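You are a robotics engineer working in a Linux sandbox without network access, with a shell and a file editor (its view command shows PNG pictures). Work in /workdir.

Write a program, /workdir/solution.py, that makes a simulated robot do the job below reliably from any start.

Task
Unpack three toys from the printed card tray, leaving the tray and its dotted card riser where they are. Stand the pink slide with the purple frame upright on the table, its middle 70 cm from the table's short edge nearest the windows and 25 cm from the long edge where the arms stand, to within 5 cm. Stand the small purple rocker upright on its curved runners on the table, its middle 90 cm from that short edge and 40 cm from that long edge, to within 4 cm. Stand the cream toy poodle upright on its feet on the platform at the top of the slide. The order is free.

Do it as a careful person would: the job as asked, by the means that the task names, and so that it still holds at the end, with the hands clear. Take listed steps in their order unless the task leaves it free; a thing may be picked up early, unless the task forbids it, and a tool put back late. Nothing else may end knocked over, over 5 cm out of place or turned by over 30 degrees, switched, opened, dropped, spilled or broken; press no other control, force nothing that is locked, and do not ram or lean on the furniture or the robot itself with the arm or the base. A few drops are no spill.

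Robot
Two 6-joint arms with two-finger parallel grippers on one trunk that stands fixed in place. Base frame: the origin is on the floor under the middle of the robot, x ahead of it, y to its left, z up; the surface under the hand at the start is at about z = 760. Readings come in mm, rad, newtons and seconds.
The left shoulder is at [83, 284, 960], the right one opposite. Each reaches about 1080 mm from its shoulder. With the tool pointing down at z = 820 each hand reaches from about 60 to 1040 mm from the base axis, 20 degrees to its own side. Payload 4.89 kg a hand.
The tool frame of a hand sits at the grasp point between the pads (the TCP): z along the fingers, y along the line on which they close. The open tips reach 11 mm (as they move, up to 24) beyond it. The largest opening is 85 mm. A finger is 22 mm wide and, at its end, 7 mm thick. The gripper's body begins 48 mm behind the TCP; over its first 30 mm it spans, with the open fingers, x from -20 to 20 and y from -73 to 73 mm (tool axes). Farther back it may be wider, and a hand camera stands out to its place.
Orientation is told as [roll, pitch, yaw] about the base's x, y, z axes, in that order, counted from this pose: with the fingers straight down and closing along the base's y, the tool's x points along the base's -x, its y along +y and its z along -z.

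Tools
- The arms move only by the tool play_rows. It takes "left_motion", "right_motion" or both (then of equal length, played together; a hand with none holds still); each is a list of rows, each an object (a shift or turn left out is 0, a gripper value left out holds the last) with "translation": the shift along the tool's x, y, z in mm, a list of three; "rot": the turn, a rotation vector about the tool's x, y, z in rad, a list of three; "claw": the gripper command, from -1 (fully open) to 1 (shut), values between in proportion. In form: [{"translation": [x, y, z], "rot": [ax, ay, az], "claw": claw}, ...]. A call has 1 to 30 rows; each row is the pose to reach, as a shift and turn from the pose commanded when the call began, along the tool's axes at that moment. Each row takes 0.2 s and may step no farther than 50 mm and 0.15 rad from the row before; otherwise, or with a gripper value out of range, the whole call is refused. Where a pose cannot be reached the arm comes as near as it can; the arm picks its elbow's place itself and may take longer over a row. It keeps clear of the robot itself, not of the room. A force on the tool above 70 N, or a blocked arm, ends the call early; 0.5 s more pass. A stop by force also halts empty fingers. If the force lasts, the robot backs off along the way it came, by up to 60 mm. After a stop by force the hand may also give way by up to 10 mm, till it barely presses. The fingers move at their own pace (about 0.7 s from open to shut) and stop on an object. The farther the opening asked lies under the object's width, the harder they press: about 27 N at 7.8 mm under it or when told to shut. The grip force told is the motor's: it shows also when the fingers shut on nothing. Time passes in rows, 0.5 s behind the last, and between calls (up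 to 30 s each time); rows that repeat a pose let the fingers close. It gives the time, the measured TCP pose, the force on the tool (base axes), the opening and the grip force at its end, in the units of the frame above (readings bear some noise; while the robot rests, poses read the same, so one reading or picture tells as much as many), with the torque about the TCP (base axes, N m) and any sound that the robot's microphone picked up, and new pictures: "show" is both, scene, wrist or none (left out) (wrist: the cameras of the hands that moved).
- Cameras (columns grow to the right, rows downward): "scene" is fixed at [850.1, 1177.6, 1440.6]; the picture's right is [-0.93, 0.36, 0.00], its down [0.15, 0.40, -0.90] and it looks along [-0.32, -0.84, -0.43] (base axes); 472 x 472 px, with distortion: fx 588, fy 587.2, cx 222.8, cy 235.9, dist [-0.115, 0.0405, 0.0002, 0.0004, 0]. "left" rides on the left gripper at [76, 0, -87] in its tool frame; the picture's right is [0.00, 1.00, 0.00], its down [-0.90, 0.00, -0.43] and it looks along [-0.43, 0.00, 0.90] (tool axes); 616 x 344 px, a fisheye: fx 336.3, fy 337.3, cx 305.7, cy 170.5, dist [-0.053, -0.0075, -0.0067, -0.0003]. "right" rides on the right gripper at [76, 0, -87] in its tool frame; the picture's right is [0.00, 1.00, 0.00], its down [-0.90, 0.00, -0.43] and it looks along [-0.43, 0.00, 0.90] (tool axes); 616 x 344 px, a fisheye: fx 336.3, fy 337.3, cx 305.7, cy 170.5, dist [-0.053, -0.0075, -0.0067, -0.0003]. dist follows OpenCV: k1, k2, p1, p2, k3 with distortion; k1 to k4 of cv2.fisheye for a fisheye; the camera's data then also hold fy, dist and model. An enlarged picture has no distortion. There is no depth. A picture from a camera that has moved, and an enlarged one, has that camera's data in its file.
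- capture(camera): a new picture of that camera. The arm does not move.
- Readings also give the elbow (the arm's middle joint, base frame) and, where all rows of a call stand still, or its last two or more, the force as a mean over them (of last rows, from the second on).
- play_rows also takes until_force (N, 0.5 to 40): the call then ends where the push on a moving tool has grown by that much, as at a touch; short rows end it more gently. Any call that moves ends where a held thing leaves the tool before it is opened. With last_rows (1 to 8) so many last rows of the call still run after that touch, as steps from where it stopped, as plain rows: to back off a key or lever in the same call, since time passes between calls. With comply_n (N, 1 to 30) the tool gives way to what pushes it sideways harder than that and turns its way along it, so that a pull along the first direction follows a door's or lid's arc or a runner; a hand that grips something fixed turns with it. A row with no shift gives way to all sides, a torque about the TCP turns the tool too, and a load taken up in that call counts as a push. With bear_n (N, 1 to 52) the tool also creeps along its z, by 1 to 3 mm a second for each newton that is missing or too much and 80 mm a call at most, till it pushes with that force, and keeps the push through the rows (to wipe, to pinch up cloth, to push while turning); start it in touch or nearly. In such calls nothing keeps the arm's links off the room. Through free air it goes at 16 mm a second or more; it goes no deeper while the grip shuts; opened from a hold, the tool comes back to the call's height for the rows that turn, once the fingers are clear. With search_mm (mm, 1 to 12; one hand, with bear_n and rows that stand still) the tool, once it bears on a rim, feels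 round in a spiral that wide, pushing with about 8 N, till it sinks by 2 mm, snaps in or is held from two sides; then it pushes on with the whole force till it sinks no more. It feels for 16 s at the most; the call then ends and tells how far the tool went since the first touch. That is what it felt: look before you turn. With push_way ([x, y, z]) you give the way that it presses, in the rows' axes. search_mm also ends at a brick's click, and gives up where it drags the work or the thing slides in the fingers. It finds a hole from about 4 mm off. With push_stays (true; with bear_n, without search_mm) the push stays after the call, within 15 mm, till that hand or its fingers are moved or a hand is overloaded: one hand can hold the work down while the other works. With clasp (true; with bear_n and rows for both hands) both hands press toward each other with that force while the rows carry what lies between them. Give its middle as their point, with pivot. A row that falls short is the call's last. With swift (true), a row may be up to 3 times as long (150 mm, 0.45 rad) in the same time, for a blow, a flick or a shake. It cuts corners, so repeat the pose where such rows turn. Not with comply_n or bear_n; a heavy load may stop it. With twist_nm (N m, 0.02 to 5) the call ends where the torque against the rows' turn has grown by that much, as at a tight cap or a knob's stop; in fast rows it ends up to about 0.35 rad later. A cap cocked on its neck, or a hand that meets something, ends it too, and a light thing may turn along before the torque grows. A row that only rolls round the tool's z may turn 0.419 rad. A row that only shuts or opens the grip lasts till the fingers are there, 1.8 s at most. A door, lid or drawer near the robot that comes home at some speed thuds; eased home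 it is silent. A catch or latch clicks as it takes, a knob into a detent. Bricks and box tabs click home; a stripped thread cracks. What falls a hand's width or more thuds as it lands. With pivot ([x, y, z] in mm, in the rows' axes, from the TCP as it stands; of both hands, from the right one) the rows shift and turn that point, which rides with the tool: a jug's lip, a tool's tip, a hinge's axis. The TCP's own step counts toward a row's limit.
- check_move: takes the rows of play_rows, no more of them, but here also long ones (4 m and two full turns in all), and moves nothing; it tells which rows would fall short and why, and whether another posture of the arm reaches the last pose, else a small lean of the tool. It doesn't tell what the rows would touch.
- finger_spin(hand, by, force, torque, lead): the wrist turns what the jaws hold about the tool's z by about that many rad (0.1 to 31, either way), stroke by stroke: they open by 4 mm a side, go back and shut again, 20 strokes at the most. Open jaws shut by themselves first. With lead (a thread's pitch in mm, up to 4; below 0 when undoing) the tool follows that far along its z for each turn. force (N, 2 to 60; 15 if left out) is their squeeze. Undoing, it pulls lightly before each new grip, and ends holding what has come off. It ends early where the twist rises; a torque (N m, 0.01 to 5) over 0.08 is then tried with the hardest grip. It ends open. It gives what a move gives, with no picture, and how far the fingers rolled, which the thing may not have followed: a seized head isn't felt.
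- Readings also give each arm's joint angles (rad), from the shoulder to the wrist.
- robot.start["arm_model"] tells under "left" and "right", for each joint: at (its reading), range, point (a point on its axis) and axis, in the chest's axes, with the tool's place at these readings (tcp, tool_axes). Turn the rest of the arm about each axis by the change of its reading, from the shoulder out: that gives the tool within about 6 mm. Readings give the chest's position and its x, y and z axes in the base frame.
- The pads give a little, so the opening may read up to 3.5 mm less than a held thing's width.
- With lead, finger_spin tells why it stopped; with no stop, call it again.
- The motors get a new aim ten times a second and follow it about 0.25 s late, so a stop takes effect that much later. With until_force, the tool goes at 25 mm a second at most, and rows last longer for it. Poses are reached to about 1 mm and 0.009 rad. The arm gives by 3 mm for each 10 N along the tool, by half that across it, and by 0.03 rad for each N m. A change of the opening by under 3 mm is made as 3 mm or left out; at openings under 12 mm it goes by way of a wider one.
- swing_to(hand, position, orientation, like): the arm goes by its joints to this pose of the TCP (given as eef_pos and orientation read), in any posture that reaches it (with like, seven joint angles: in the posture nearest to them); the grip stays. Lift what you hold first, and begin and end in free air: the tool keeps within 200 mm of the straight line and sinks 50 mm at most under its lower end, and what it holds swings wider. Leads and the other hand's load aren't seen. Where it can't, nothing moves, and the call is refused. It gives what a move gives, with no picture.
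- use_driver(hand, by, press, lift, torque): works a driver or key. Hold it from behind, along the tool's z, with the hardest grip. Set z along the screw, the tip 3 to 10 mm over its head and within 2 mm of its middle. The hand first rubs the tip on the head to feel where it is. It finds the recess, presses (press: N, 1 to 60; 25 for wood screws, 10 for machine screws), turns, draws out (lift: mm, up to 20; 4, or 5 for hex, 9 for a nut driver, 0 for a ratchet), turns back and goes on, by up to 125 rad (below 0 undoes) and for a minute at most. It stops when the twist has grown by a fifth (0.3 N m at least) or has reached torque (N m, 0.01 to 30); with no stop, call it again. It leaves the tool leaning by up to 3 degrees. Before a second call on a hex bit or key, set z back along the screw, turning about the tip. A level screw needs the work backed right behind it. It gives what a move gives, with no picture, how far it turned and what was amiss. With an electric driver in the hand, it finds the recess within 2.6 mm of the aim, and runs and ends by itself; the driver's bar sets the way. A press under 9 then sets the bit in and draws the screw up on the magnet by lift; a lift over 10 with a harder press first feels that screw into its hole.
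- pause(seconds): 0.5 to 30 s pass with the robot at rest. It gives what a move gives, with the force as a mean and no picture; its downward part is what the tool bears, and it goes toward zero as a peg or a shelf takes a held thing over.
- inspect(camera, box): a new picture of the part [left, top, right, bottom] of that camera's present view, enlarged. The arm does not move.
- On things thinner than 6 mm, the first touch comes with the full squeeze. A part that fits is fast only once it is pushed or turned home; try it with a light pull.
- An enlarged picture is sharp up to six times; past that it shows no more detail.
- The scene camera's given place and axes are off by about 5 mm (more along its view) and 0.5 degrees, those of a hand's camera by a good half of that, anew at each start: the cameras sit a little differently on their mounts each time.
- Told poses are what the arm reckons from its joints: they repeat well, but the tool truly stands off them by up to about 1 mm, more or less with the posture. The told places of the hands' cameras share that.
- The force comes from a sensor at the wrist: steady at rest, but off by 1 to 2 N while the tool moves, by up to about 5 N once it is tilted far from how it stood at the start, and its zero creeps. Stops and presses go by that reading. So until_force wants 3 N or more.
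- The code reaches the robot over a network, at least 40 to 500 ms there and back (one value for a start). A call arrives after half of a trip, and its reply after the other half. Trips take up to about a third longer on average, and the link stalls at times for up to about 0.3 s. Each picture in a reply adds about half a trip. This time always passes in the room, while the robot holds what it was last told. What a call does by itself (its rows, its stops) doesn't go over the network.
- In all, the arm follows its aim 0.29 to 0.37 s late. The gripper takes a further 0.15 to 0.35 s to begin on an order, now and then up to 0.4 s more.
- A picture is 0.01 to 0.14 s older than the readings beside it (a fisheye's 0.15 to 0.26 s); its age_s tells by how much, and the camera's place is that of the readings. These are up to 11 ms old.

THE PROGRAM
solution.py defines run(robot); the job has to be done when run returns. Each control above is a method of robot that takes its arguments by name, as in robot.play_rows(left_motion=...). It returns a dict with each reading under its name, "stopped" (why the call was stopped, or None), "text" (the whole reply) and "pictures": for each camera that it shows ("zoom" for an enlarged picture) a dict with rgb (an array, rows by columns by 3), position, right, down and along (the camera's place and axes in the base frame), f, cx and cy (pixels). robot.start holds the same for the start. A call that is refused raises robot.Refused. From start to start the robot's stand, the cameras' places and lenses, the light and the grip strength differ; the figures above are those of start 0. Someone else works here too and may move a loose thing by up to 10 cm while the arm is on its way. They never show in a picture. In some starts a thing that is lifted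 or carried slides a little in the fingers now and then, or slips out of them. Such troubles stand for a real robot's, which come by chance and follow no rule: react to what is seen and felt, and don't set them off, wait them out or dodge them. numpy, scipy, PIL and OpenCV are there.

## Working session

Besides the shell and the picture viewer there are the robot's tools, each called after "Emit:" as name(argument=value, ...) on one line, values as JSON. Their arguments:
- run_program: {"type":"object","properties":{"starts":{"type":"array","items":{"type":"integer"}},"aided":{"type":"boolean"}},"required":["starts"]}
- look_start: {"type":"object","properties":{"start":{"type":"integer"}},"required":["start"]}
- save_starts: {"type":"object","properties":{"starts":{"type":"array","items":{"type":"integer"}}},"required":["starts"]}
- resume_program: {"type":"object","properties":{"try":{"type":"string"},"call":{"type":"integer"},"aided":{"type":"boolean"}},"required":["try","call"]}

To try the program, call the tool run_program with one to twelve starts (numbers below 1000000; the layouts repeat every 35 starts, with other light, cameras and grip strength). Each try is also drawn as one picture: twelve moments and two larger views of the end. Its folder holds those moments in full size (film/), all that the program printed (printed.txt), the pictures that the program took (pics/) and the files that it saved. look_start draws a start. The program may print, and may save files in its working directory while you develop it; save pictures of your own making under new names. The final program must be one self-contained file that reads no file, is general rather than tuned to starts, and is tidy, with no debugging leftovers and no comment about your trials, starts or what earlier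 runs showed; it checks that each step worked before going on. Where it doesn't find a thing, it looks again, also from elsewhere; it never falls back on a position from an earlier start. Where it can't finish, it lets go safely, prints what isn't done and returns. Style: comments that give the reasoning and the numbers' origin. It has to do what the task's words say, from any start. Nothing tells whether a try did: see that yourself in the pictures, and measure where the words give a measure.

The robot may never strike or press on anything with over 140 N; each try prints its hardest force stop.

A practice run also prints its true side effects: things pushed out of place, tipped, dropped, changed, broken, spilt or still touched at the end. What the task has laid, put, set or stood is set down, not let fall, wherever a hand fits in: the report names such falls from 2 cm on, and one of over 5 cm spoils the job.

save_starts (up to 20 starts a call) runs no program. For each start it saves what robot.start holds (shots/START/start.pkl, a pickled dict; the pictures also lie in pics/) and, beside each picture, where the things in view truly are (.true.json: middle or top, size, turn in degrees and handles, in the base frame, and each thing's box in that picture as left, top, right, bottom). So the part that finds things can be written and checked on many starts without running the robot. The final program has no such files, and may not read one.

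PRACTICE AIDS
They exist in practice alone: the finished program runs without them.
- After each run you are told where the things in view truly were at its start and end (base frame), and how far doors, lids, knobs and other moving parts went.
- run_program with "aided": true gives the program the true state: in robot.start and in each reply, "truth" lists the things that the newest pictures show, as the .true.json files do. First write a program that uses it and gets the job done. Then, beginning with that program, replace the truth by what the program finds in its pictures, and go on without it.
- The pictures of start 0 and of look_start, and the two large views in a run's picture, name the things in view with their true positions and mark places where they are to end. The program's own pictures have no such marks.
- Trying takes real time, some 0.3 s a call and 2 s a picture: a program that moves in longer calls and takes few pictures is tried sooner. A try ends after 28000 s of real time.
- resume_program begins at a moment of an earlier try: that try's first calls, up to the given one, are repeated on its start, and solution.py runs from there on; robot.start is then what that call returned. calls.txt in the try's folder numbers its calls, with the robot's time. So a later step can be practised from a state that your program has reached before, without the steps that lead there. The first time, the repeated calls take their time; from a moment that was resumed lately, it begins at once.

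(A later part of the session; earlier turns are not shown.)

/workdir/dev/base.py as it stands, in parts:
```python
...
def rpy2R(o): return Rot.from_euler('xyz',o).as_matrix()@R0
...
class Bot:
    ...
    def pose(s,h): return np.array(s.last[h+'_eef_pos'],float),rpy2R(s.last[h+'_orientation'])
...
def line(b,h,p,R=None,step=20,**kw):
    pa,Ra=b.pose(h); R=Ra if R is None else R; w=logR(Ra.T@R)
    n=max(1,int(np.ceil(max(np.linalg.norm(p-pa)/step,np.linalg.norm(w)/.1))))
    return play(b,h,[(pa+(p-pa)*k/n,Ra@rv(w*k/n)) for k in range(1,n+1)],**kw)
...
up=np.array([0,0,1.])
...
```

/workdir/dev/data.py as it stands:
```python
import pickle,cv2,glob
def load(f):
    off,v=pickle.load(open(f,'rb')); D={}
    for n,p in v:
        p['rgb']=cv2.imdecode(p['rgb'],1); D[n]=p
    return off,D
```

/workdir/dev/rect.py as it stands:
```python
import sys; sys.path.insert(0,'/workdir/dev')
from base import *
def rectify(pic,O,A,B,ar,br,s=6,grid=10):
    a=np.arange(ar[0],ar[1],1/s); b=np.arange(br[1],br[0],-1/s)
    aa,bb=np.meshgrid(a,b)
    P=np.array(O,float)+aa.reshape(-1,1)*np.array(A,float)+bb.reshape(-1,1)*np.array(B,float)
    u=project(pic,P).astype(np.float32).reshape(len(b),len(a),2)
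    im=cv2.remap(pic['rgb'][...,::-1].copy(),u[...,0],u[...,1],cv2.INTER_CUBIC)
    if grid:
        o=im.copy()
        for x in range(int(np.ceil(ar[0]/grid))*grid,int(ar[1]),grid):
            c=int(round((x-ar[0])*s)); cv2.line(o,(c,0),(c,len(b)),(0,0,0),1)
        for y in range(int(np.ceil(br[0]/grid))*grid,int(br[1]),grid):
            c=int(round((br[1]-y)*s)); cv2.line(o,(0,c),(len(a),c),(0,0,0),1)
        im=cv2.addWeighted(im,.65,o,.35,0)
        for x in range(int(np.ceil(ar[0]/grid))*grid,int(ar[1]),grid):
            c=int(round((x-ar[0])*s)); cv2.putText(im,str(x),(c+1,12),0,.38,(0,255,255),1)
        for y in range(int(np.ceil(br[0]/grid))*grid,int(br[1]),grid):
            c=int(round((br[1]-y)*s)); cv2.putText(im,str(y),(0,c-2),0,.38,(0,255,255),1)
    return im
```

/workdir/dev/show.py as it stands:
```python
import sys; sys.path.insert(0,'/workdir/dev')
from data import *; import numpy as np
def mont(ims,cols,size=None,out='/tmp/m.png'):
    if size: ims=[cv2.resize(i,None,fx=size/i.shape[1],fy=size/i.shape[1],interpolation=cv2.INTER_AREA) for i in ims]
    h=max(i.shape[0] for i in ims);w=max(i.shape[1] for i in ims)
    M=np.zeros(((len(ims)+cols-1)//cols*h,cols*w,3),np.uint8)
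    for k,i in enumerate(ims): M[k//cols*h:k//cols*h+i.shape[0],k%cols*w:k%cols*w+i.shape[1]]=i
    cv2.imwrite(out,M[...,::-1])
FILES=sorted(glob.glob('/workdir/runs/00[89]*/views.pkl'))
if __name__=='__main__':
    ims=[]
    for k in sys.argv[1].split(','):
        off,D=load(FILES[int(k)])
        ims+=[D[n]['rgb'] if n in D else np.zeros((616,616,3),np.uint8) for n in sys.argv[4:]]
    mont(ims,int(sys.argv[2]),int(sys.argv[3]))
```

View /tmp/m1.png

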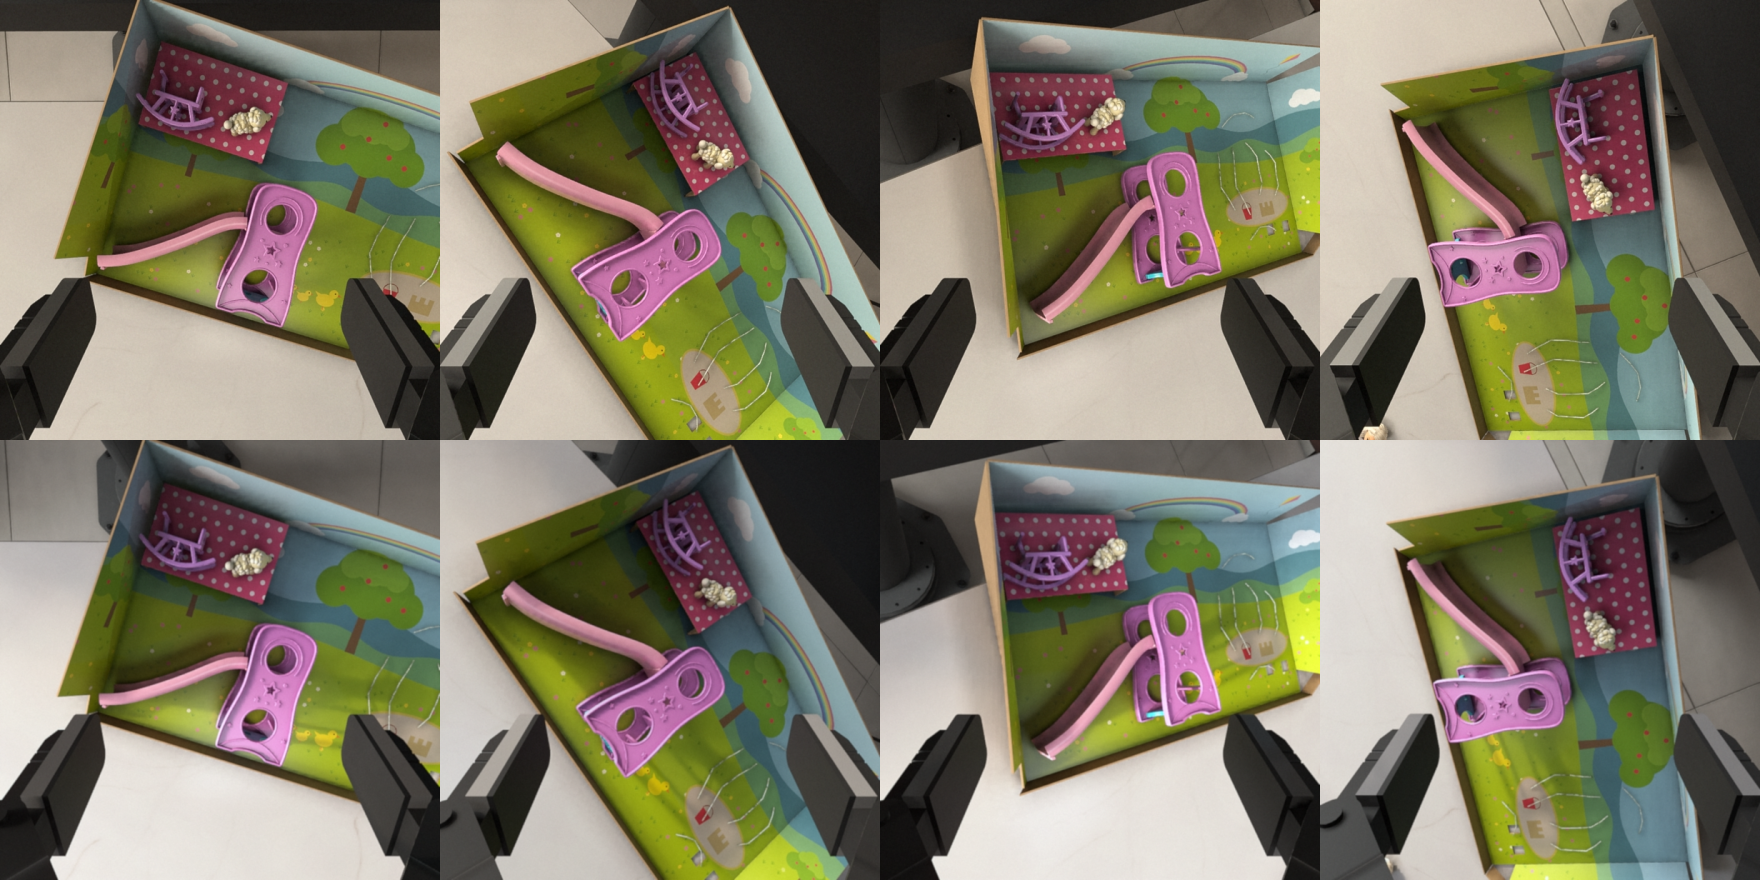

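View /tmp/m.png

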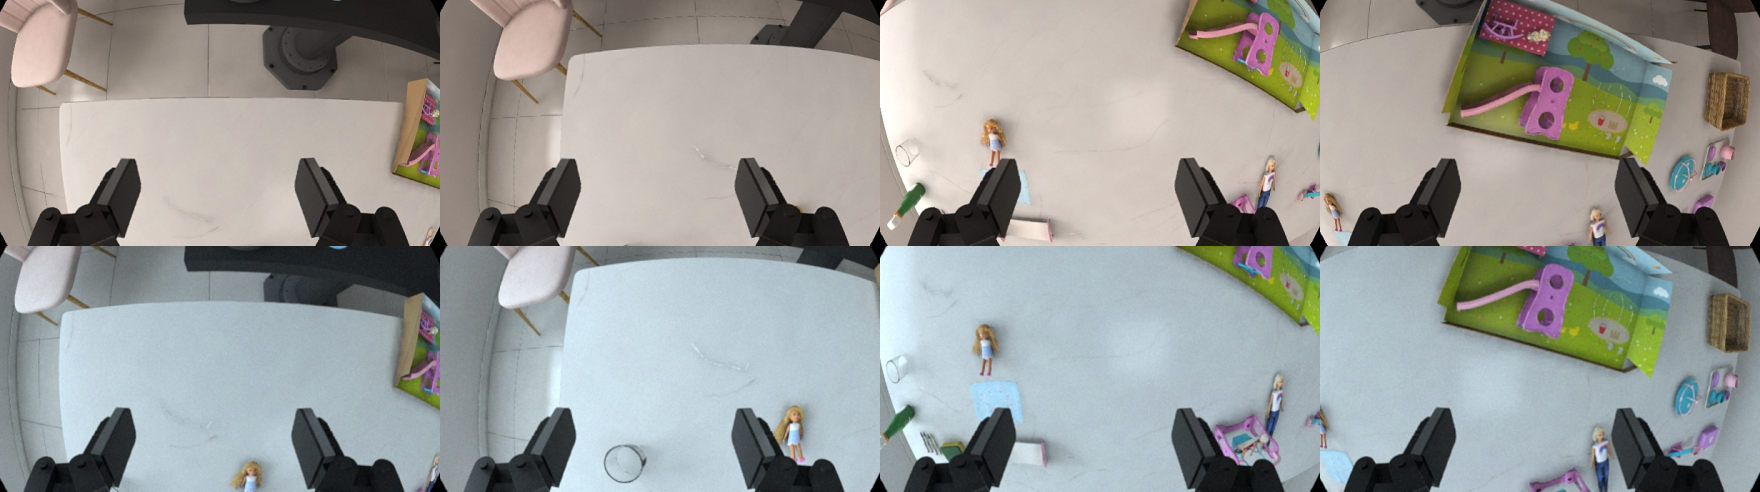

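```bash
cd /workdir && python3 dev/show.py 3,5 7 270 slide_pre slide_lift slide_over slide_table0 rocker_tray0 rocker_pre rocker_over rocker_side0 rocker2_pre rocker2_over rocker_table1 poodle_pre poodle_over poodle_plat0; cp /tmp/m.png /tmp/m1.png;  python3 dev/show.py 1,2,6 6 300 poodle_tray0 poodle_plat0 poodle_plat1 poodle2_pre poodle_floor0 poodle_floor1
```

```text
(no output)
```

View /tmp/m1.png

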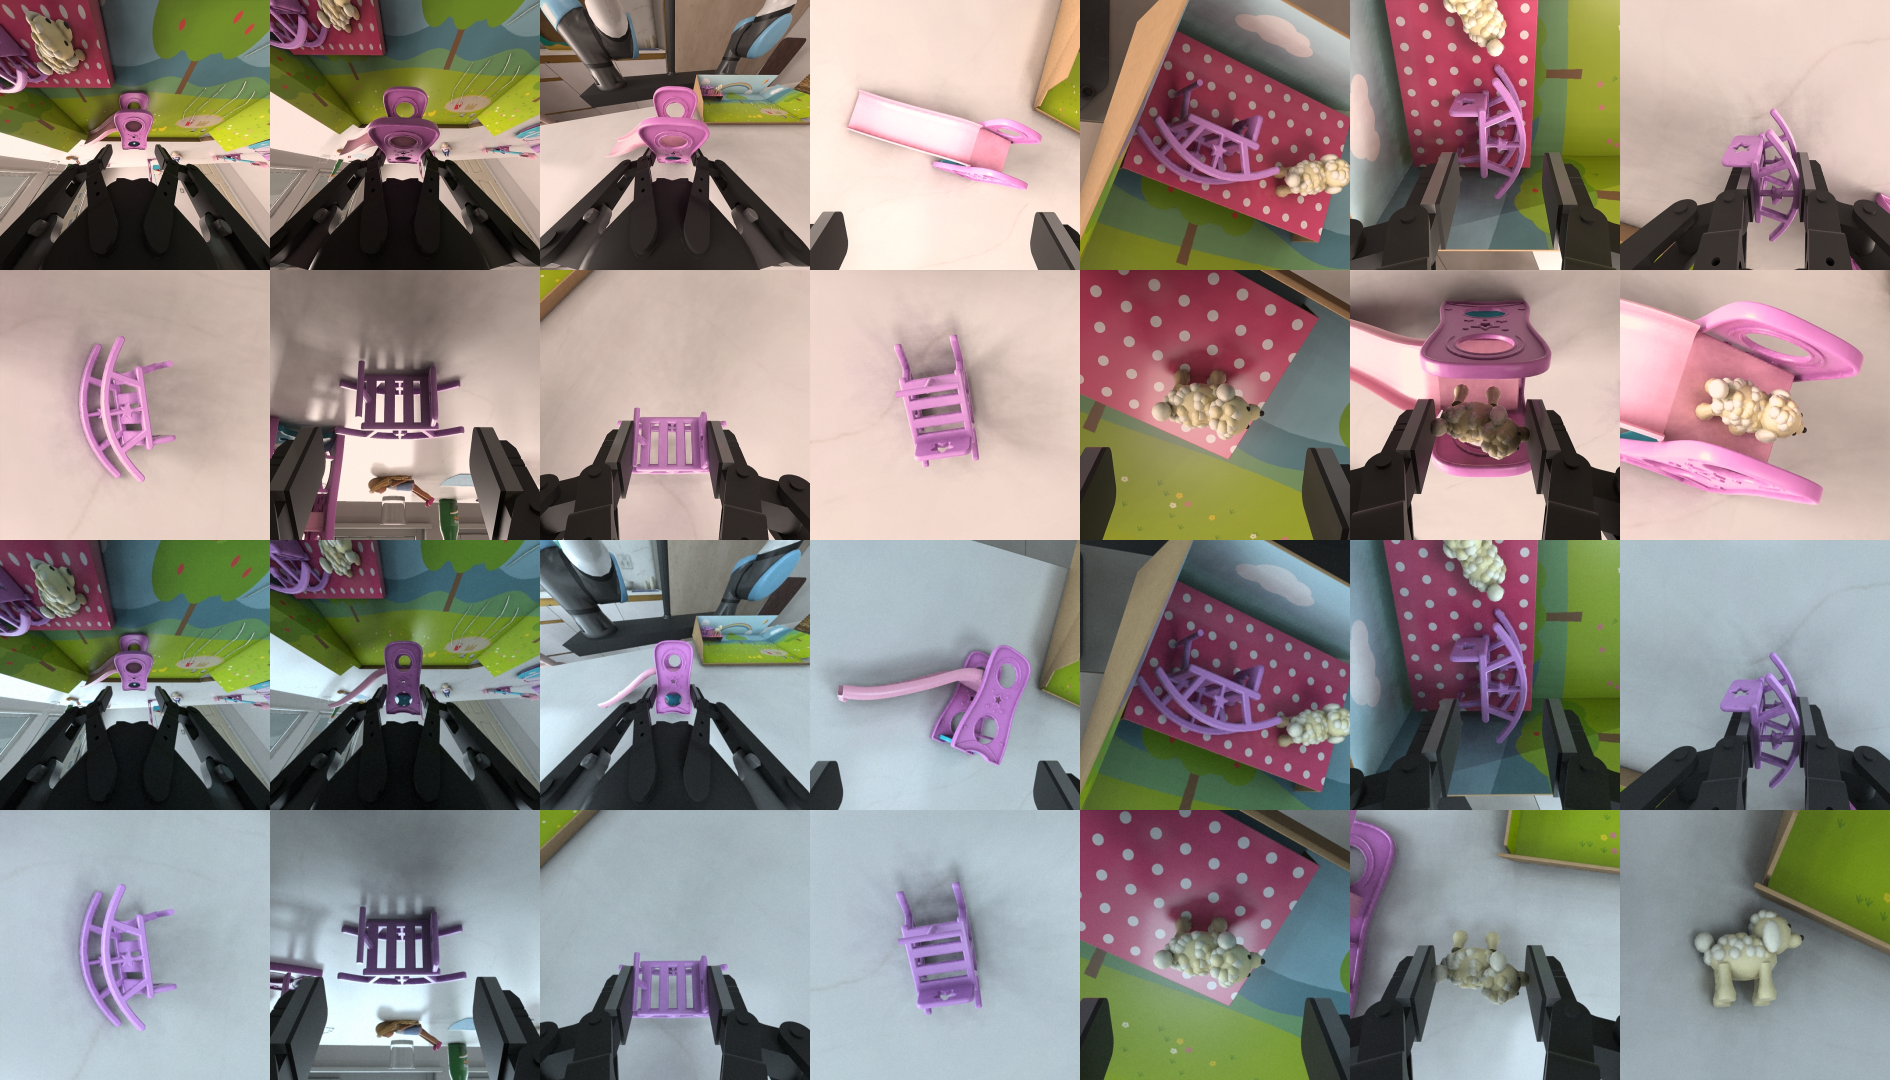

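View /tmp/m.png

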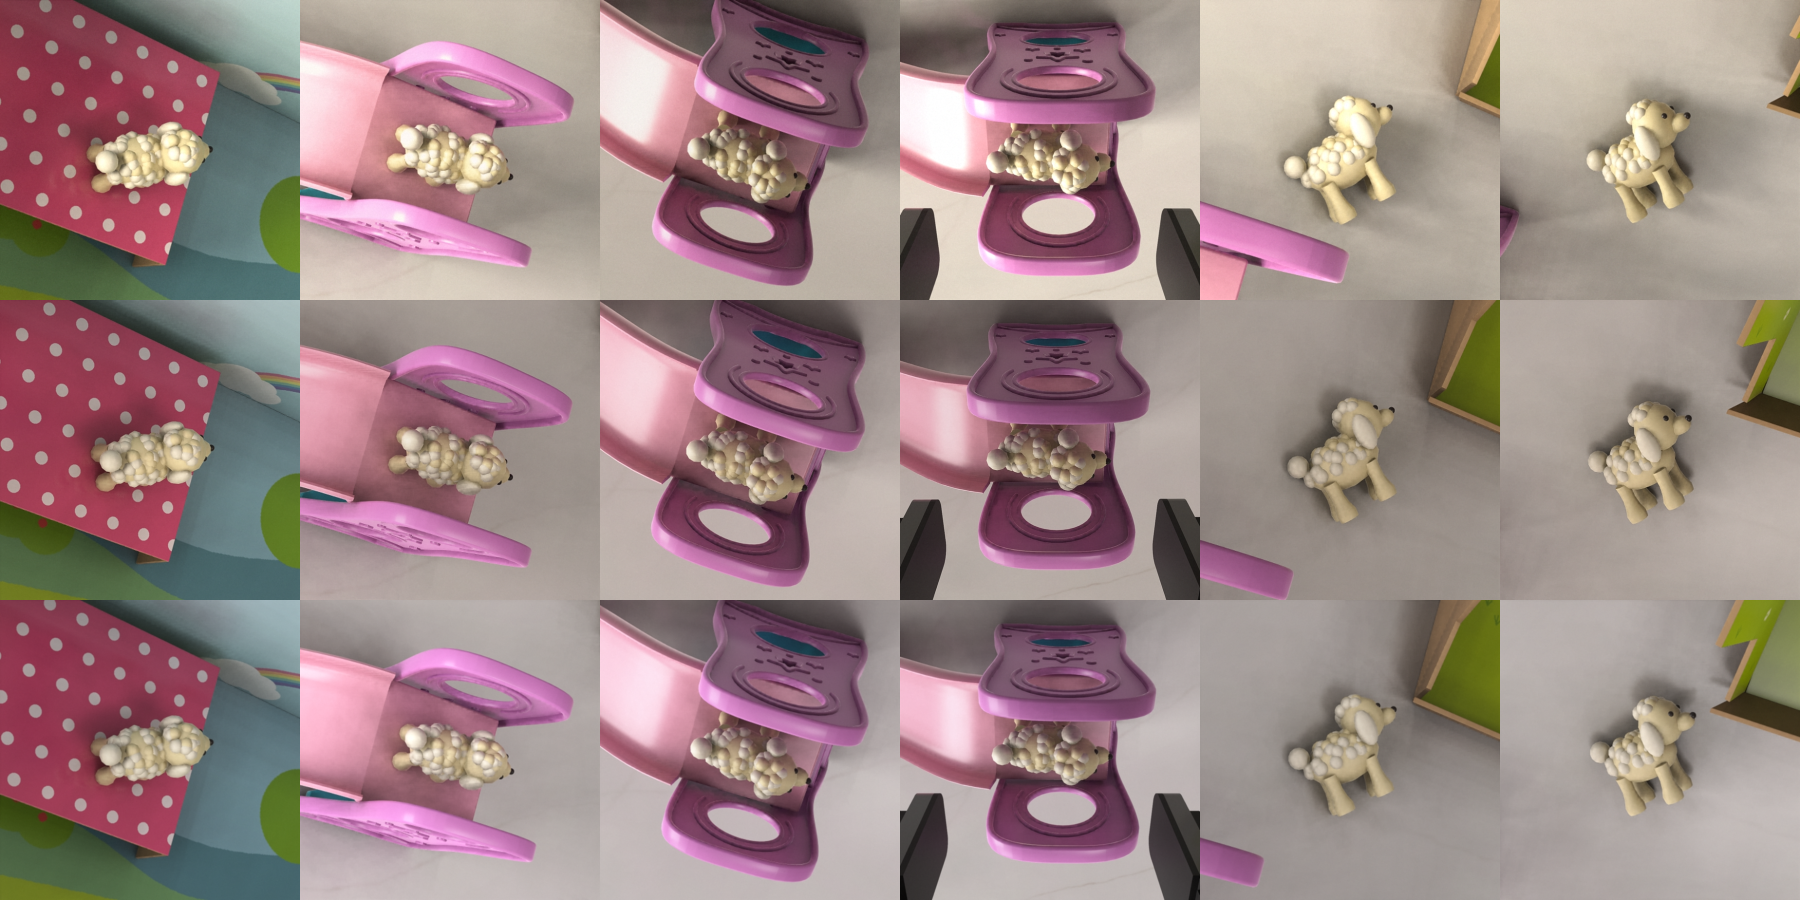

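```bash
mkdir -p /workdir/src && cd /workdir && python3 - <<'E'
import pickle,numpy as np
A=[pickle.load(open(f'shots/{i}/start.pkl','rb')) for i in range(35)]
print(A[0]['arm_model']['right'])
print({(tuple(a['chest position']),str(a['chest axes'])) for a in A})
print({k:(v if k!='rgb' else v.shape) for k,v in A[3]['pictures']['right'].items()})
import sys; sys.path.insert(0,'dev'); from base import *
for a in A[:35:5]:
    p=a['pictures']['right']; R=rpy2R(a['right_orientation']); t=np.array(a['right_eef_pos'])
    print(np.round(R.T@(p['position']-t),1),np.round(R.T@p['along'],3),np.round(R.T@p['right'],3),p['f'],p['fy'],p['cx'],p['cy'], np.round(a['left_eef_pos']),np.round(t))
E
```

```text
{'at': [0.3098, 0.14731, 0.0, 1.43955, 1.58703, 1.5708, 0.31137], 'range': [[-2.96706, 2.96706], [-1.65806, 1.95477], [0.0, 0.0], [0.03491, 2.86234], [-1.15192, 4.76475], [-2.96706, 2.96706], [-3.05433, 3.05433]], 'point': [[60.0, -420.0, 0.0], [17.9, -288.6, 0.0], [17.9, -288.6, 0.0], [117.3, -394.3, 420.4], [490.6, -274.8, 414.1], [451.9, -153.9, 414.1], [547.1, -123.4, 314.1]], 'axis': [[0.0, 0.0, 1.0], [-0.3048, 0.9524, 0.0], [0.0, 0.0, 0.0], [-0.3048, 0.9524, 0.0], [0.3048, -0.9524, 0.0], [-0.9524, -0.3048, -0.0001], [0.0001, 0.0001, -1.0]], 'slides': [False, False, False, False, False, False, False], 'tcp': [547.1, -123.4, 172.0], 'tool_axes': [[-1.0, 0.0016, -0.0001], [0.0016, 1.0, 0.0001], [0.0001, 0.0001, -1.0]]}
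{((-0.1, -0.1, 960.0), '[[1.0, 0.0, 0.0], [0.0, 1.0, 0.0], [0.0, 0.0, 1.0]]'), ((0.0, 0.2, 960.3), '[[1.0, 0.0, 0.0], [0.0, 1.0, 0.0], [0.0, 0.0, 1.0]]'), ((-0.1, -0.0, 960.0), '[[1.0, 0.0, 0.0], [0.0, 1.0, 0.0], [0.0, 0.0, 1.0]]'), ((0.0, -0.1, 960.1), '[[1.0, 0.0, 0.0], [0.0, 1.0, 0.0], [0.0, 0.0, 1.0]]'), ((0.0, -0.1, 960.0), '[[1.0, 0.0, 0.0], [0.0, 1.0, 0.0], [0.0, 0.0, 1.0]]'), ((0.0, -0.2, 960.2), '[[1.0, 0.0, 0.0], [0.0, 1.0, 0.0], [0.0, 0.0, 1.0]]'), ((-0.2, -0.1, 960.0), '[[1.0, 0.0, 0.0], [0.0, 1.0, 0.0], [0.0, 0.0, 1.0]]'), ((-0.1, -0.1, 959.9), '[[1.0, 0.0, 0.0], [0.0, 1.0, 0.0], [0.0, 0.0, 1.0]]'), ((-0.0, 0.1, 960.0), '[[1.0, 0.0004, 0.0], [-0.0004, 1.0, 0.0], [0.0, 0.0, 1.0]]'), ((-0.1, 0.1, 959.9), '[[1.0, 0.0, 0.0], [0.0, 1.0, 0.0], [0.0, 0.0, 1.0]]'), ((-0.0, 0.0, 960.1), '[[1.0, 0.0, 0.0], [0.0, 1.0, 0.0], [0.0, 0.0, 1.0]]'), ((-0.1, -0.0, 960.0), '[[1.0, 0.0004, 0.0], [-0.0004, 1.0, 0.0], [0.0, 0.0, 1.0]]'), ((-0.0, -0.0, 960.0), '[[1.0, 0.0, 0.0], [0.0, 1.0, 0.0], [0.0, 0.0, 1.0]]'), ((0.2, -0.1, 960.3), '[[1.0, 0.0, 0.0], [0.0, 1.0, 0.0], [0.0, 0.0, 1.0]]'), ((-0.1, 0.1, 960.3), '[[1.0, 0.0, 0.0], [0.0, 1.0, 0.0], [0.0, 0.0, 1.0]]'), ((0.1, 0.1, 960.1), '[[1.0, 0.0, 0.0], [0.0, 1.0, 0.0], [0.0, 0.0, 1.0]]'), ((-0.1, 0.0, 960.2), '[[1.0, 0.0, 0.0], [0.0, 1.0, 0.0], [0.0, 0.0, 1.0]]'), ((-0.0, -0.1, 959.9), '[[1.0, 0.0, 0.0], [0.0, 1.0, 0.0], [0.0, 0.0, 1.0]]'), ((0.1, -0.1, 960.1), '[[1.0, 0.0, 0.0], [0.0, 1.0, 0.0], [0.0, 0.0, 1.0]]'), ((-0.1, -0.0, 960.1), '[[1.0, 0.0, 0.0], [0.0, 1.0, 0.0], [0.0, 0.0, 1.0]]'), ((0.0, -0.2, 960.0), '[[1.0, 0.0, 0.0], [0.0, 1.0, 0.0], [0.0, 0.0, 1.0]]'), ((0.1, 0.1, 960.0), '[[1.0, 0.0, 0.0], [0.0, 1.0, 0.0], [0.0, 0.0, 1.0]]'), ((0.1, 0.0, 960.1), '[[1.0, 0.0, 0.0], [0.0, 1.0, 0.0], [0.0, 0.0, 1.0]]'), ((-0.0, -0.1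, 960.2), '[[1.0, 0.0, 0.0], [0.0, 1.0, 0.0], [0.0, 0.0, 1.0]]'), ((-0.1, -0.0, 959.9), '[[1.0, 0.0, 0.0], [0.0, 1.0, 0.0], [0.0, 0.0, 1.0]]'), ((0.0, 0.1, 960.1), '[[1.0, 0.0, 0.0], [0.0, 1.0, 0.0], [0.0, 0.0, 1.0]]'), ((-0.1, 0.0, 959.8), '[[1.0, 0.0, 0.0], [0.0, 1.0, 0.0], [0.0, 0.0, 1.0]]'), ((-0.0, 0.1, 960.0), '[[1.0, 0.0, 0.0], [0.0, 1.0, 0.0], [0.0, 0.0, 1.0]]'), ((-0.1, -0.1, 960.1), '[[1.0, 0.0, 0.0], [0.0, 1.0, 0.0], [0.0, 0.0, 1.0]]')}
{'position': array([ 540.3, -197.6, 1159.9]), 'right': array([-3.e-04,  1.e+00,  4.e-04]), 'down': array([9.035e-01, 1.000e-04, 4.287e-01]), 'along': array([ 4.287e-01,  5.000e-04, -9.035e-01]), 'f': 336.3, 'cx': 305.7, 'cy': 170.5, 'fy': 337.3, 'dist': array([-0.053 , -0.0075, -0.0067, -0.0003]), 'model': 'fisheye', 'age_s': 0.184, 'rgb': (344, 616, 3)}
[ 75.3  -1.4 -86.8] [-0.431 -0.001  0.903] [-0.001  1.     0.   ] 336.3 337.3 305.7 170.5 [ 476.  354. 1064.] [ 547. -123. 1132.]
[ 77.4  -1.5 -86.8] [-0.431 -0.001  0.902] [0.    1.    0.001] 336.3 337.3 305.7 170.5 [ 499.  384. 1087.] [ 557.  -72. 1047.]
[ 76.4   0.9 -87. ] [-0.431  0.001  0.902] [-0.     1.    -0.001] 336.3 337.3 305.7 170.5 [ 617.  409. 1108.] [ 470.  -71. 1139.]
[ 75.1  -0.1 -86.9] [-0.431  0.002  0.902] [ 0.001  1.    -0.001] 336.3 337.3 305.7 170.5 [ 576.  449. 1083.] [ 468.  -78. 1133.]
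[ 76.5   1.3 -87. ] [-0.431  0.001  0.902] [ 0.001  1.    -0.001] 336.3 337.3 305.7 170.5 [ 664.  356. 1051.] [ 534. -170. 1087.]
[ 76.4  -0.9 -86.8] [-0.43  -0.001  0.903] [-0.     1.     0.001] 336.3 337.3 305.7 170.5 [ 623.  365. 1088.] [ 622. -267. 1053.]
[ 77.6  -0.2 -87. ] [-0.43   0.001  0.903] [0.002 1.    0.   ] 336.3 337.3 305.7 170.5 [ 490.  272. 1131.] [ 548. -118. 1104.]
```

```bash
cd /workdir && cat > src/p1.py <<'E'
import itertools

import cv2
import numpy as np
from scipy.optimize import least_squares
from scipy.spatial import cKDTree
from scipy.spatial.transform import Rotation

# Units are mm, rad and N.  A pose is a pair (origin, 3x3 matrix whose columns are the axes).
TABLE_Z = 760.0                    # from the robot's description
X, Y, UP = np.eye(3)


# ---------------------------------------------------------------- geometry

def unit(v):
    v = np.asarray(v, float)
    return v / np.maximum(np.linalg.norm(v, axis=-1, keepdims=True), 1e-9)


def turn(rotvec):
    return Rotation.from_rotvec(rotvec).as_matrix()


def rotvec(R):
    return Rotation.from_matrix(R).as_rotvec()


def angle(a, b):
    """Degrees between two directions."""
    return np.degrees(np.arccos(np.clip(unit(a) @ unit(b), -1, 1)))


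def yawed(degrees):
    return turn(UP * np.radians(degrees))


def align(a, b):
    """The least rotation that takes direction a to direction b."""
    axis = np.cross(a, b)
    if np.linalg.norm(axis) < 1e-6:
        axis = np.cross(a, [0.8, 0.6, 0.01])
    return turn(unit(axis) * np.radians(angle(a, b)))


def compose(a, b):
    return a[0] + a[1] @ b[0], a[1] @ b[1]


def inverse(a):
    return -a[1].T @ a[0], a[1].T


def placed(pose, points):
    return points @ pose[1].T + pose[0]


def shifted(pose, by):
    return pose[0] + by, pose[1]


def tool_pose(reading, hand):
    """Orientation is told from the pose with the fingers down and the tool's x along -x."""
    R = Rotation.from_euler('xyz', reading[hand + '_orientation']).as_matrix() @ np.diag([-1., 1, -1])
    return np.array(reading[hand + '_eef_pos'], float), R


# ---------------------------------------------------------------- cameras

class View:
    """A picture of the hand camera with the tool pose and the opening at which it was taken."""

    def __init__(self, picture, tool, width, mount):
        self.picture, self.tool, self.width = picture, tool, width
        self.eye, self.axes = compose(tool, mount)

    def project(self, points):
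        """Pixels of points in the base frame; what the lens cannot see lands far outside."""
        p, c = (points - self.eye) @ self.axes, self.picture
        r = np.maximum(np.hypot(p[:, 0], p[:, 1]), 1e-9)
        off_axis = np.arctan2(r, p[:, 2])
        if c.get('model') == 'fisheye':
            d = off_axis * np.polyval([*c['dist'][::-1], 1], off_axis ** 2)
        else:
            d = np.tan(np.minimum(off_axis, 1.55))
        d = np.where(off_axis > (1.15 if c.get('model') == 'fisheye' else 1.5), 1e2, d)
        return p[:, :2] * (d / r)[:, None] * [c['f'], c.get('fy', c['f'])] + [c['cx'], c['cy']]

    def colours(self, points):
        """The colours that the picture shows at a grid of points, and where it shows any."""
        px = self.project(points.reshape(-1, 3)).astype(np.float32).reshape(*points.shape[:2], 2)
        rgb = self.picture['rgb']
        inside = np.all((px > 1) & (px < np.array(rgb.shape[1::-1]) - 2), axis=2)
        return cv2.remap(rgb, px, None, cv2.INTER_LINEAR).astype(np.float32), inside
E
cat > dev/lib.py <<'E'
import sys,glob,os; sys.path.insert(0,'/workdir/dev')
from show import mont,FILES,load
for f in sorted(glob.glob('/workdir/src/p*.py')): exec(compile(open(f).read(),f,'exec'))
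np.set_printoptions(precision=2,suppress=True,linewidth=170)
def told(p):
    return compose(inverse(p['tcp']),(p['position'],np.stack([p['right'],p['down'],p['along']],1)))
E
cat > dev/t_ba.py <<'E'
from lib import *
def calibrate(views,mount,verbose=True):
    sift=cv2.SIFT_create(1500,contrastThreshold=.01)
    F=[]
    for v in views:
        rgb=v.picture['rgb']; g=cv2.cvtColor(rgb,cv2.COLOR_RGB2GRAY)
        k,d=sift.detectAndCompute(g,None); c=v.picture
        px=np.array([q.pt for q in k]); F.append((unit(np.c_[(px-.25-[c['cx'],c['cy']])/c['f'],np.ones(len(px))]),d))
    pairs=[]
    for i,j in itertools.combinations(range(len(views)),2):
        m=[a for a,b in cv2.BFMatcher().knnMatch(F[i][1],F[j][1],k=2) if a.distance<.75*b.distance]
        pairs.append((i,j,F[i][0][[a.queryIdx for a in m]],F[j][0][[a.trainIdx for a in m]]))
    def gaps(x,pts=False):
        M=(mount[0]+x[:3],mount[1]@turn(x[3:]/330)); C=[compose(v.tool,M) for v in views]; out=[];P=[]
        for i,j,a,b in pairs:
            a=a@C[i][1].T;b=b@C[j][1].T; n=np.cross(a,b); base=C[j][0]-C[i][0]
            out.append(unit(n)@base)
            t=np.sum(np.cross(base,b)*n,1)/np.sum(n*n,1); P.append(C[i][0]+a*t[:,None])
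        return np.concatenate(P) if pts else np.concatenate(out)
    P=gaps(np.zeros(6),1); ok=(np.abs(gaps(np.zeros(6)))<10)&(P[:,2]>740)&(P[:,2]<870)
    x=np.zeros(6)
    for s in (3,1,.4):
        def res(x):
            g=gaps(x)[ok]/s; return np.r_[np.sign(g)*np.sqrt(np.log1p(g*g))*.5,x[:3]/2,x[3:]/1.5]
        x=least_squares(res,x).x
    P=gaps(x,1); g=gaps(x); good=ok&(np.abs(g)<1); z=P[good,2]; P0=gaps(x*0,1)[good,2]
    fl=np.abs(z-762)<8
    if verbose: print(ok.sum(),good.sum(),'before',np.median(np.abs(gaps(x*0)[good])).round(2),'after',np.median(np.abs(g[good])).round(2),x,'floor',np.median(P0[fl]).round(1),np.median(z[fl]).round(1),fl.sum(), mount[0]+x[:3])
    return (mount[0]+x[:3],mount[1]@turn(x[3:]/330))
if __name__=='__main__':
  for f in FILES:
    off,D=load(f); m=told(D['tray0'])
    calibrate([View(D[n],D[n]['tcp'],85,m) for n in ['tray0','tray1','tray2','tray3']],m)
    calibrate([View(D[n],D[n]['tcp'],85,m) for n in ['tray0','tray1','tray2','tray3','slide_tray0','slide_tray1']],m)
E
cd dev && time python3 t_ba.py
```

```text
265 186 before 1.25 after 0.32 [-1.34  2.5   0.01 -1.92  1.79 -0.75] floor 770.8 759.4 99 [ 75.69   1.62 -86.86]
506 390 before 1.03 after 0.35 [-2.62  2.68  1.86 -0.95  1.53 -2.58] floor 762.6 761.4 233 [ 74.41   1.8  -85.02]
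373 272 before 1.02 after 0.31 [-1.91  0.63  0.29  0.36  1.23 -0.11] floor 762.3 761.5 137 [ 75.42   0.15 -86.26]
830 620 before 1.21 after 0.3 [-3.56  0.44  5.1   0.35  1.24  0.24] floor 762.2 761.9 293 [ 73.76  -0.04 -81.46]
216 169 before 1.11 after 0.27 [ 0.75  0.56  0.58  0.51 -0.08  0.25] floor 761.8 764.1 93 [ 76.63  -0.2  -86.86]
598 472 before 0.86 after 0.26 [ 1.59  0.9  -3.58  1.21 -0.65  0.92] floor 760.8 763.5 253 [ 77.47   0.13 -91.02]
271 203 before 1.54 after 0.22 [-1.54  2.45 -0.27 -0.77  1.69 -0.24] floor 766.2 763.1 115 [ 75.6    1.44 -86.89]
642 487 before 1.65 after 0.24 [-1.51  2.69 -0.74 -0.6   1.54 -1.28] floor 762.6 763.1 271 [ 75.62   1.68 -87.36]
540 411 before 1.11 after 0.29 [-0.45 -2.61  2.61  1.05 -0.07 -1.9 ] floor 761.7 763.0 219 [ 75.02  -2.23 -84.67]
1189 933 before 1.65 after 0.3 [ 0.23 -2.62  0.77  1.13 -0.07 -2.61] floor 764.5 762.9 498 [ 75.7   -2.24 -86.51]
321 237 before 1.97 after 0.25 [0.04 3.64 1.09 1.17 0.39 0.15] floor 760.2 762.7 126 [ 76.86   1.98 -85.75]
776 591 before 1.7 after 0.24 [ 0.29  3.92  0.15  1.28  0.23 -0.03] floor 758.4 762.8 307 [ 77.11   2.26 -86.69]
431 343 before 0.57 after 0.22 [-1.06  0.07  0.46 -0.09  0.46 -1.1 ] floor 764.3 763.3 218 [ 74.52   1.07 -86.6 ]
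1002 806 before 0.52 after 0.25 [ 0.86  0.06 -5.67  0.02  0.42 -0.86] floor 763.5 762.9 492 [ 76.44   1.06 -92.73]
real	0m10.400s
user	0m12.816s
sys	0m1.069s
```

```bash
cd /workdir && cat > dev/t_rect.py <<'E'
from lib import *
from t_ba import calibrate
from rect import rectify
def cal(D):
    m=told(D['tray0']); return calibrate([View(D[n],D[n]['tcp'],85,m) for n in ['tray0','tray1','tray2','tray3']],m,False)
def fix(p,m):
    q=dict(p); e,A=compose(p['tcp'],m); q.update(position=e,right=A[:,0],down=A[:,1],along=A[:,2]); return q
if __name__=='__main__':
    off,D=load(FILES[1]); m=cal(D)
    t=D['slide_tray0']['truth']['toy slide']; Xs=yawed(72)[:,0]; Zs=yawed(72)[:,1]; O=np.array(t['centre'])-69*Zs
    a=rectify(fix(D['slide_tray1'],m),O+UP*31.5,Xs,Zs,(20,110),(-5,145),s=5)
    t=D['poodle_floor1']['truth']['toy poodle']; print(t)
    R=yawed(t['yaw']); 
    b=rectify(fix(D['poodle_floor1'],m),np.array(t['centre'])+UP*2,R[:,0],R[:,1],(-30,30),(-30,30),s=12,grid=5)
    t=D['poodle_plat0']['truth']['toy poodle']; print(t); R=yawed(t['yaw'])
    c=rectify(fix(D['poodle_plat0'],m),np.array(t['centre'])+UP*8,R[:,0],R[:,1],(-30,30),(-30,30),s=12,grid=5)
    H=750; pad=lambda i:np.pad(i,((0,H-i.shape[0]),(0,0),(0,0)))
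    cv2.imwrite('/tmp/m.png',np.hstack([pad(a),pad(b),pad(c)]))
E
cd dev && python3 t_rect.py
```

```text
{'name': 'toy poodle', 'centre': [471.0, -93.0, 770.0], 'size': [46.0, 23.0, 38.0], 'yaw': -59.0, 'tilt': 96, 'foot_top_z': [752.0, 789.0]}
{'name': 'toy poodle', 'centre': [518.0, -193.0, 865.0], 'size': [46.0, 23.0, 38.0], 'yaw': -108.0, 'tilt': 0, 'foot_top_z': [847.0, 884.0]}
```

View /tmp/m.png

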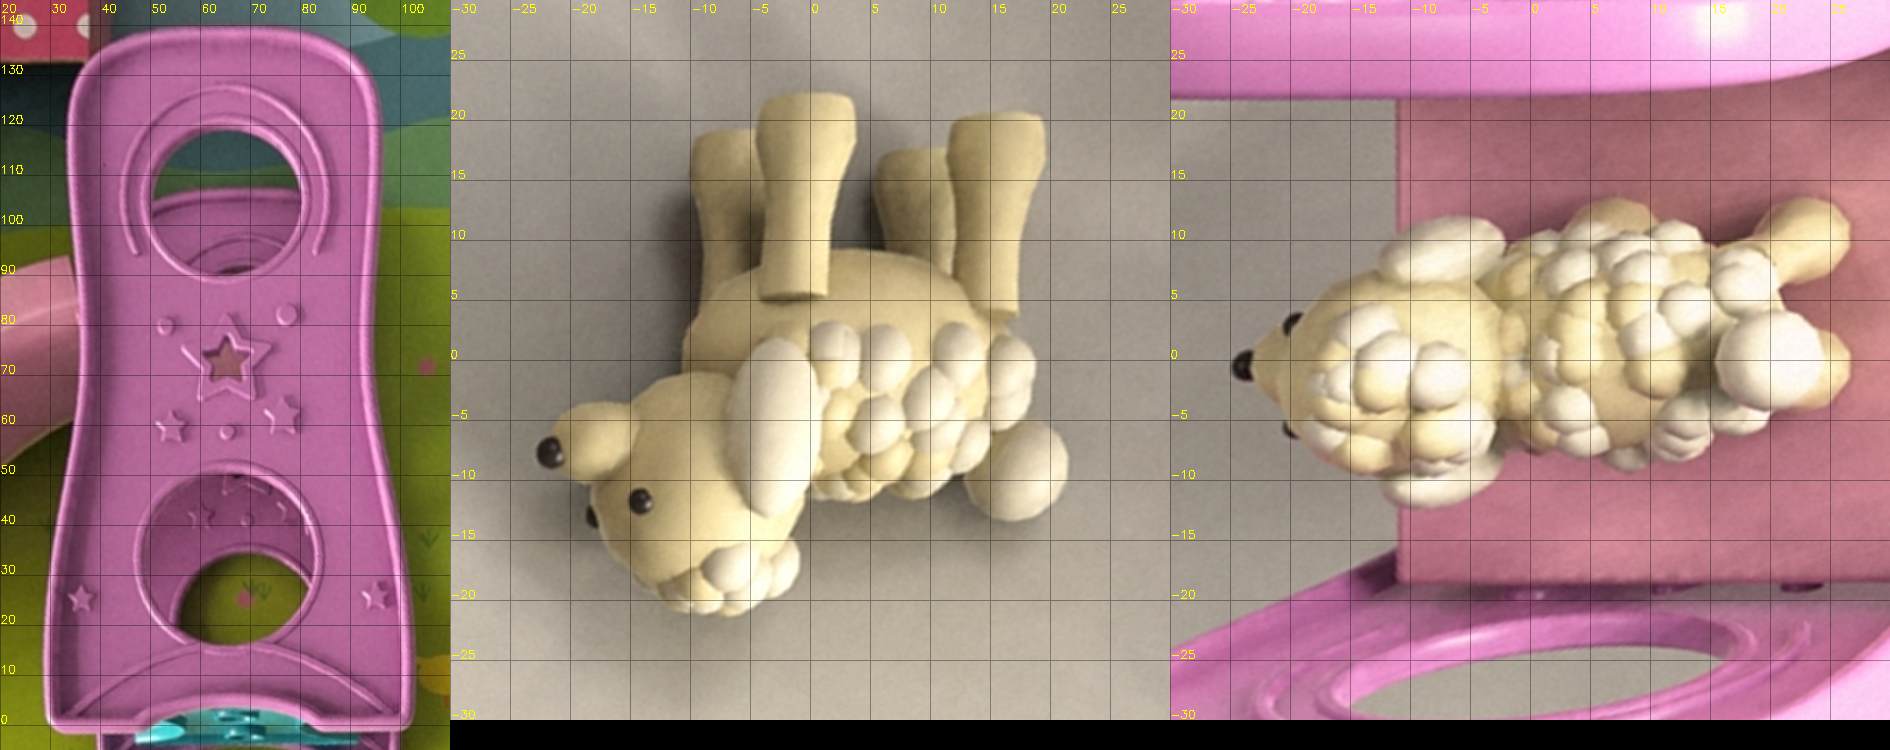

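```bash
cd /workdir && cat > src/p2.py <<'E'


# ---------------------------------------------------------------- shapes
# Every thing is a union of balls (x, y, z, radius), which serves both to compare it with a
# picture and to keep the gripper off it.  The sizes were measured in rectified close-ups.
# A toy's origin is under its middle when it stands upright, with z up.

def rod(points, radius, step):
    """Balls along a polyline."""
    points = np.array(points, float)
    way = np.r_[0, np.cumsum(np.linalg.norm(np.diff(points, axis=0), axis=1))]
    at = np.linspace(0, way[-1], int(way[-1] / step) + 2)
    return np.array([[*(np.interp(s, way, c) for c in points.T), radius] for s in at])


def sheet(edge_a, edge_b, radius, step):
    """Balls over the surface between two polylines of equally many points."""
    a, b = np.array(edge_a, float), np.array(edge_b, float)
    n = int(np.linalg.norm(a - b, axis=1).max() / step) + 2
    return np.vstack([rod(a + (b - a) * t, radius, step) for t in np.linspace(0, 1, n)])


def both_sides(*parts):
    balls = np.vstack(parts)
    return np.vstack([balls, balls * [1, -1, 1, 1]])


def slide_shape():
    """x runs from the chute's foot to the ladder; two pierced plates carry the platform."""
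    outline = [(33, 3.5), (33, 20), (30.2, 40), (26.5, 60), (25.3, 75), (27.5, 100), (28, 115),
               (27, 124), (22, 131), (11, 134.5)]
    plate = sheet([(64.5 - w, 28, z) for w, z in outline], [(64.5 + w, 28, z) for w, z in outline], 3.5, 5.5)
    rims = []
    for z, radius in ((104, 18.5), (33.5, 21)):
        plate = plate[np.hypot(plate[:, 0] - 64.5, plate[:, 2] - z) > radius]
        rims.append(rod([(64.5 + radius * np.cos(a), 28, z + radius * np.sin(a))
                         for a in np.linspace(0, 2 * np.pi, 17)], 3.5, 5.5))
    rungs = [rod([(x, 2, z), (x, 22, z)], 3, 5) for x0, z in ((92, 22), (88, 44), (85, 65)) for x in (x0, x0 - 6)]
    rail = [(33, 94.5), (21, 92.5), (11, 87.5), (0, 80), (-20, 61), (-41, 44), (-61, 28), (-82, 17), (-98, 13)]
    bed = [(33, 87), (21, 85.5), (11, 79), (0, 71), (-20, 53.5), (-41, 37), (-61, 22), (-82, 9.5), (-98, 3)]
    chute_side = sheet([(x, 20.5, z) for x, z in rail], [(x, 20.5, z) for x, z in bed], 2.5, 5.5)
    chute = sheet([(x, 3, z + 1) for x, z in bed], [(x, 15, z + 1) for x, z in bed], 3.5, 7)
    platform = sheet([(37, 3, 83), (82, 3, 83)], [(37, 21, 83), (82, 21, 83)], 4, 7)
    return {'purple': both_sides(plate, *rims, *rungs), 'pink': both_sides(chute_side, chute, platform)}


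def rocker_shape():
    """x runs from the handlebar to the backrest; the runners are arcs of 53 mm radius."""
    runner = [(53 * np.sin(a), 15.3, 55.2 - 53 * np.cos(a)) for a in np.linspace(-0.74, 0.74, 9)]
    bars = [runner, [(-20, 15.3, 23.5), (19, 15.3, 23.5)], [(-16, 0, 26), (-18.5, 0, 41), (-18.5, 14, 41)]]
    struts = [[(x0, 15.3, 23), (x1, 15.3, z)] for x0, x1, z in ((-13, -19.5, 7), (0, 0, 3), (13, 19.5, 7))]
    slats = [[(x, 1.5, 25), (x, 14, 25)] for x in (-16, -7, 2, 11)]
    backrest = sheet([(18, 1.5, 26), (18, 1.5, 42)], [(18, 13, 26), (18, 13, 42)], 1.9, 3.5)
    return {'purple': both_sides(*(rod(b, 2.2, 3) for b in bars), *(rod(s, 1.7, 3) for s in struts),
                                 *(rod(s, 2, 3) for s in slats), backrest, [(0, 15.3, 14, 2.5)])}


def poodle_shape():
    """x runs from the tail to the nose."""
    trunk = [(2, 0, 19, 8.5), (-4, 0, 20, 9.5), (-10, 0, 20, 8.5), (10, 0, 28, 8.5), (7, 0, 32, 6),
             (18.5, 0, 26, 3.6), (-18.8, 0, 27, 4.2)]
    legs = [rod([(x, 5.5, 13), (x, 6, 6)], 2.8, 3) for x in (5, -12)]
    feet = [(x, 6, 3.4, 3.4) for x in (5.5, -12)]
    return {'cream': np.vstack([trunk, both_sides(*legs, feet, rod([(4.5, 8.5, 21), (5, 8, 28)], 3, 3))])}
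E
cd dev && cat > poses.py <<'E'
from lib import *
from t_rect import cal
SH={'slide':slide_shape(),'rocker':rocker_shape(),'poodle':poodle_shape()}
HT={'slide':138,'rocker':45,'poodle':38}
def near(y,ref): return ref+(y-ref+90)%180-90
def truepose(n,p):
    toy=n.split('_')[0].rstrip('2'); t=p['truth'].get('toy '+toy)
    if not t: return toy,None
    ref={'slide':72,'poodle':90,'rocker':72 if n in('rocker_tray0','rocker_tray1','rocker_pre','rocker_lift') else 10}[toy]
    R=yawed(near(t['yaw'],ref))
    if abs(t['tilt']-90)<3 and toy!='poodle': R=np.stack([R[:,0],-UP,R[:,1]],1)
    elif t['tilt']>5: return toy,None
    return toy,(np.array(t['centre'])-R[:,2]*HT[toy]/2,R)
def white(D):
    px=np.vstack([D[f'survey{k}']['rgb'][100:200,200:420].reshape(-1,3) for k in range(3)]).astype(float)
    w=np.median(px,0); return w/w[1]
if __name__=='__main__':
    print({k:{c:len(b) for c,b in s.items()} for k,s in SH.items()})
    ims=[]
    for f in FILES[1:]:
        off,D=load(f); m=cal(D); w=white(D); print(w)
        im=np.full((400,400,3),255,np.uint8)
        def plot(rgb,col,n=1500):
            rgb=rgb[np.random.permutation(len(rgb))[:n]]; l=np.log((rgb+4.)/w); u=(l[:,0]-l[:,1]); v=l[:,2]-l[:,1]
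            x=np.clip((u+.5)*200,0,399).astype(int); y=np.clip((1.1-v)*200,0,399).astype(int); im[y,x]=col
        for g in np.arange(-.4,1.6,.2): cv2.line(im,(int((g+.5)*200),0),(int((g+.5)*200),399),(220,)*3)
        for g in np.arange(-.8,1.2,.2): cv2.line(im,(0,int((1.1-g)*200)),(399,int((1.1-g)*200)),(220,)*3)
        cv2.line(im,(100,0),(100,399),(120,)*3); cv2.line(im,(0,220),(399,220),(120,)*3)
        for n,p in D.items():
            if n[:4] in('surv','tray') or 'wide' in n: continue
            toy,T=truepose(n,p)
            if T is None: continue
            v=View(p,p['tcp'],85,m); allm=np.zeros((616,616),np.uint8); M={}
            for c,b in SH[toy].items():
                P=placed(T,b[:,:3]); u=v.project(P); r=b[:,3]*p['f']/((P-v.eye)@v.axes[:,2]); k=np.zeros((616,616),np.uint8)
                for q,s in zip(u,r):
                    if s>0: cv2.circle(k,tuple(q.astype(int)),int(s),1,-1)
                M[c]=k; allm|=k
            if not any(s in n for s in('tray','table','side','plat')): continue
            for c,k in M.items():
                k=k&(sum(M.values())==1); k=cv2.erode(k,np.ones((7,7)))>0
                plot(p['rgb'][k],{'purple':(160,0,255) if toy=='slide' else (0,0,255),'pink':(255,0,0),'cream':(230,150,0)}[c],500)
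            if toy!='poodle' or 'tray' in n: plot(p['rgb'][cv2.dilate(allm,np.ones((25,25)))==0],(0,0,0),700)
        ims.append(im)
    mont(ims,3,600)
E
python3 poses.py
```

```text
{'slide': {'purple': 694, 'pink': 388}, 'rocker': {'purple': 262}, 'poodle': {'cream': 35}}
[1.04 1.   0.93]
[1.05 1.   0.96]
[1.1  1.   0.94]
[0.99 1.   0.99]
[0.91 1.   1.04]
[1.03 1.   0.99]
```

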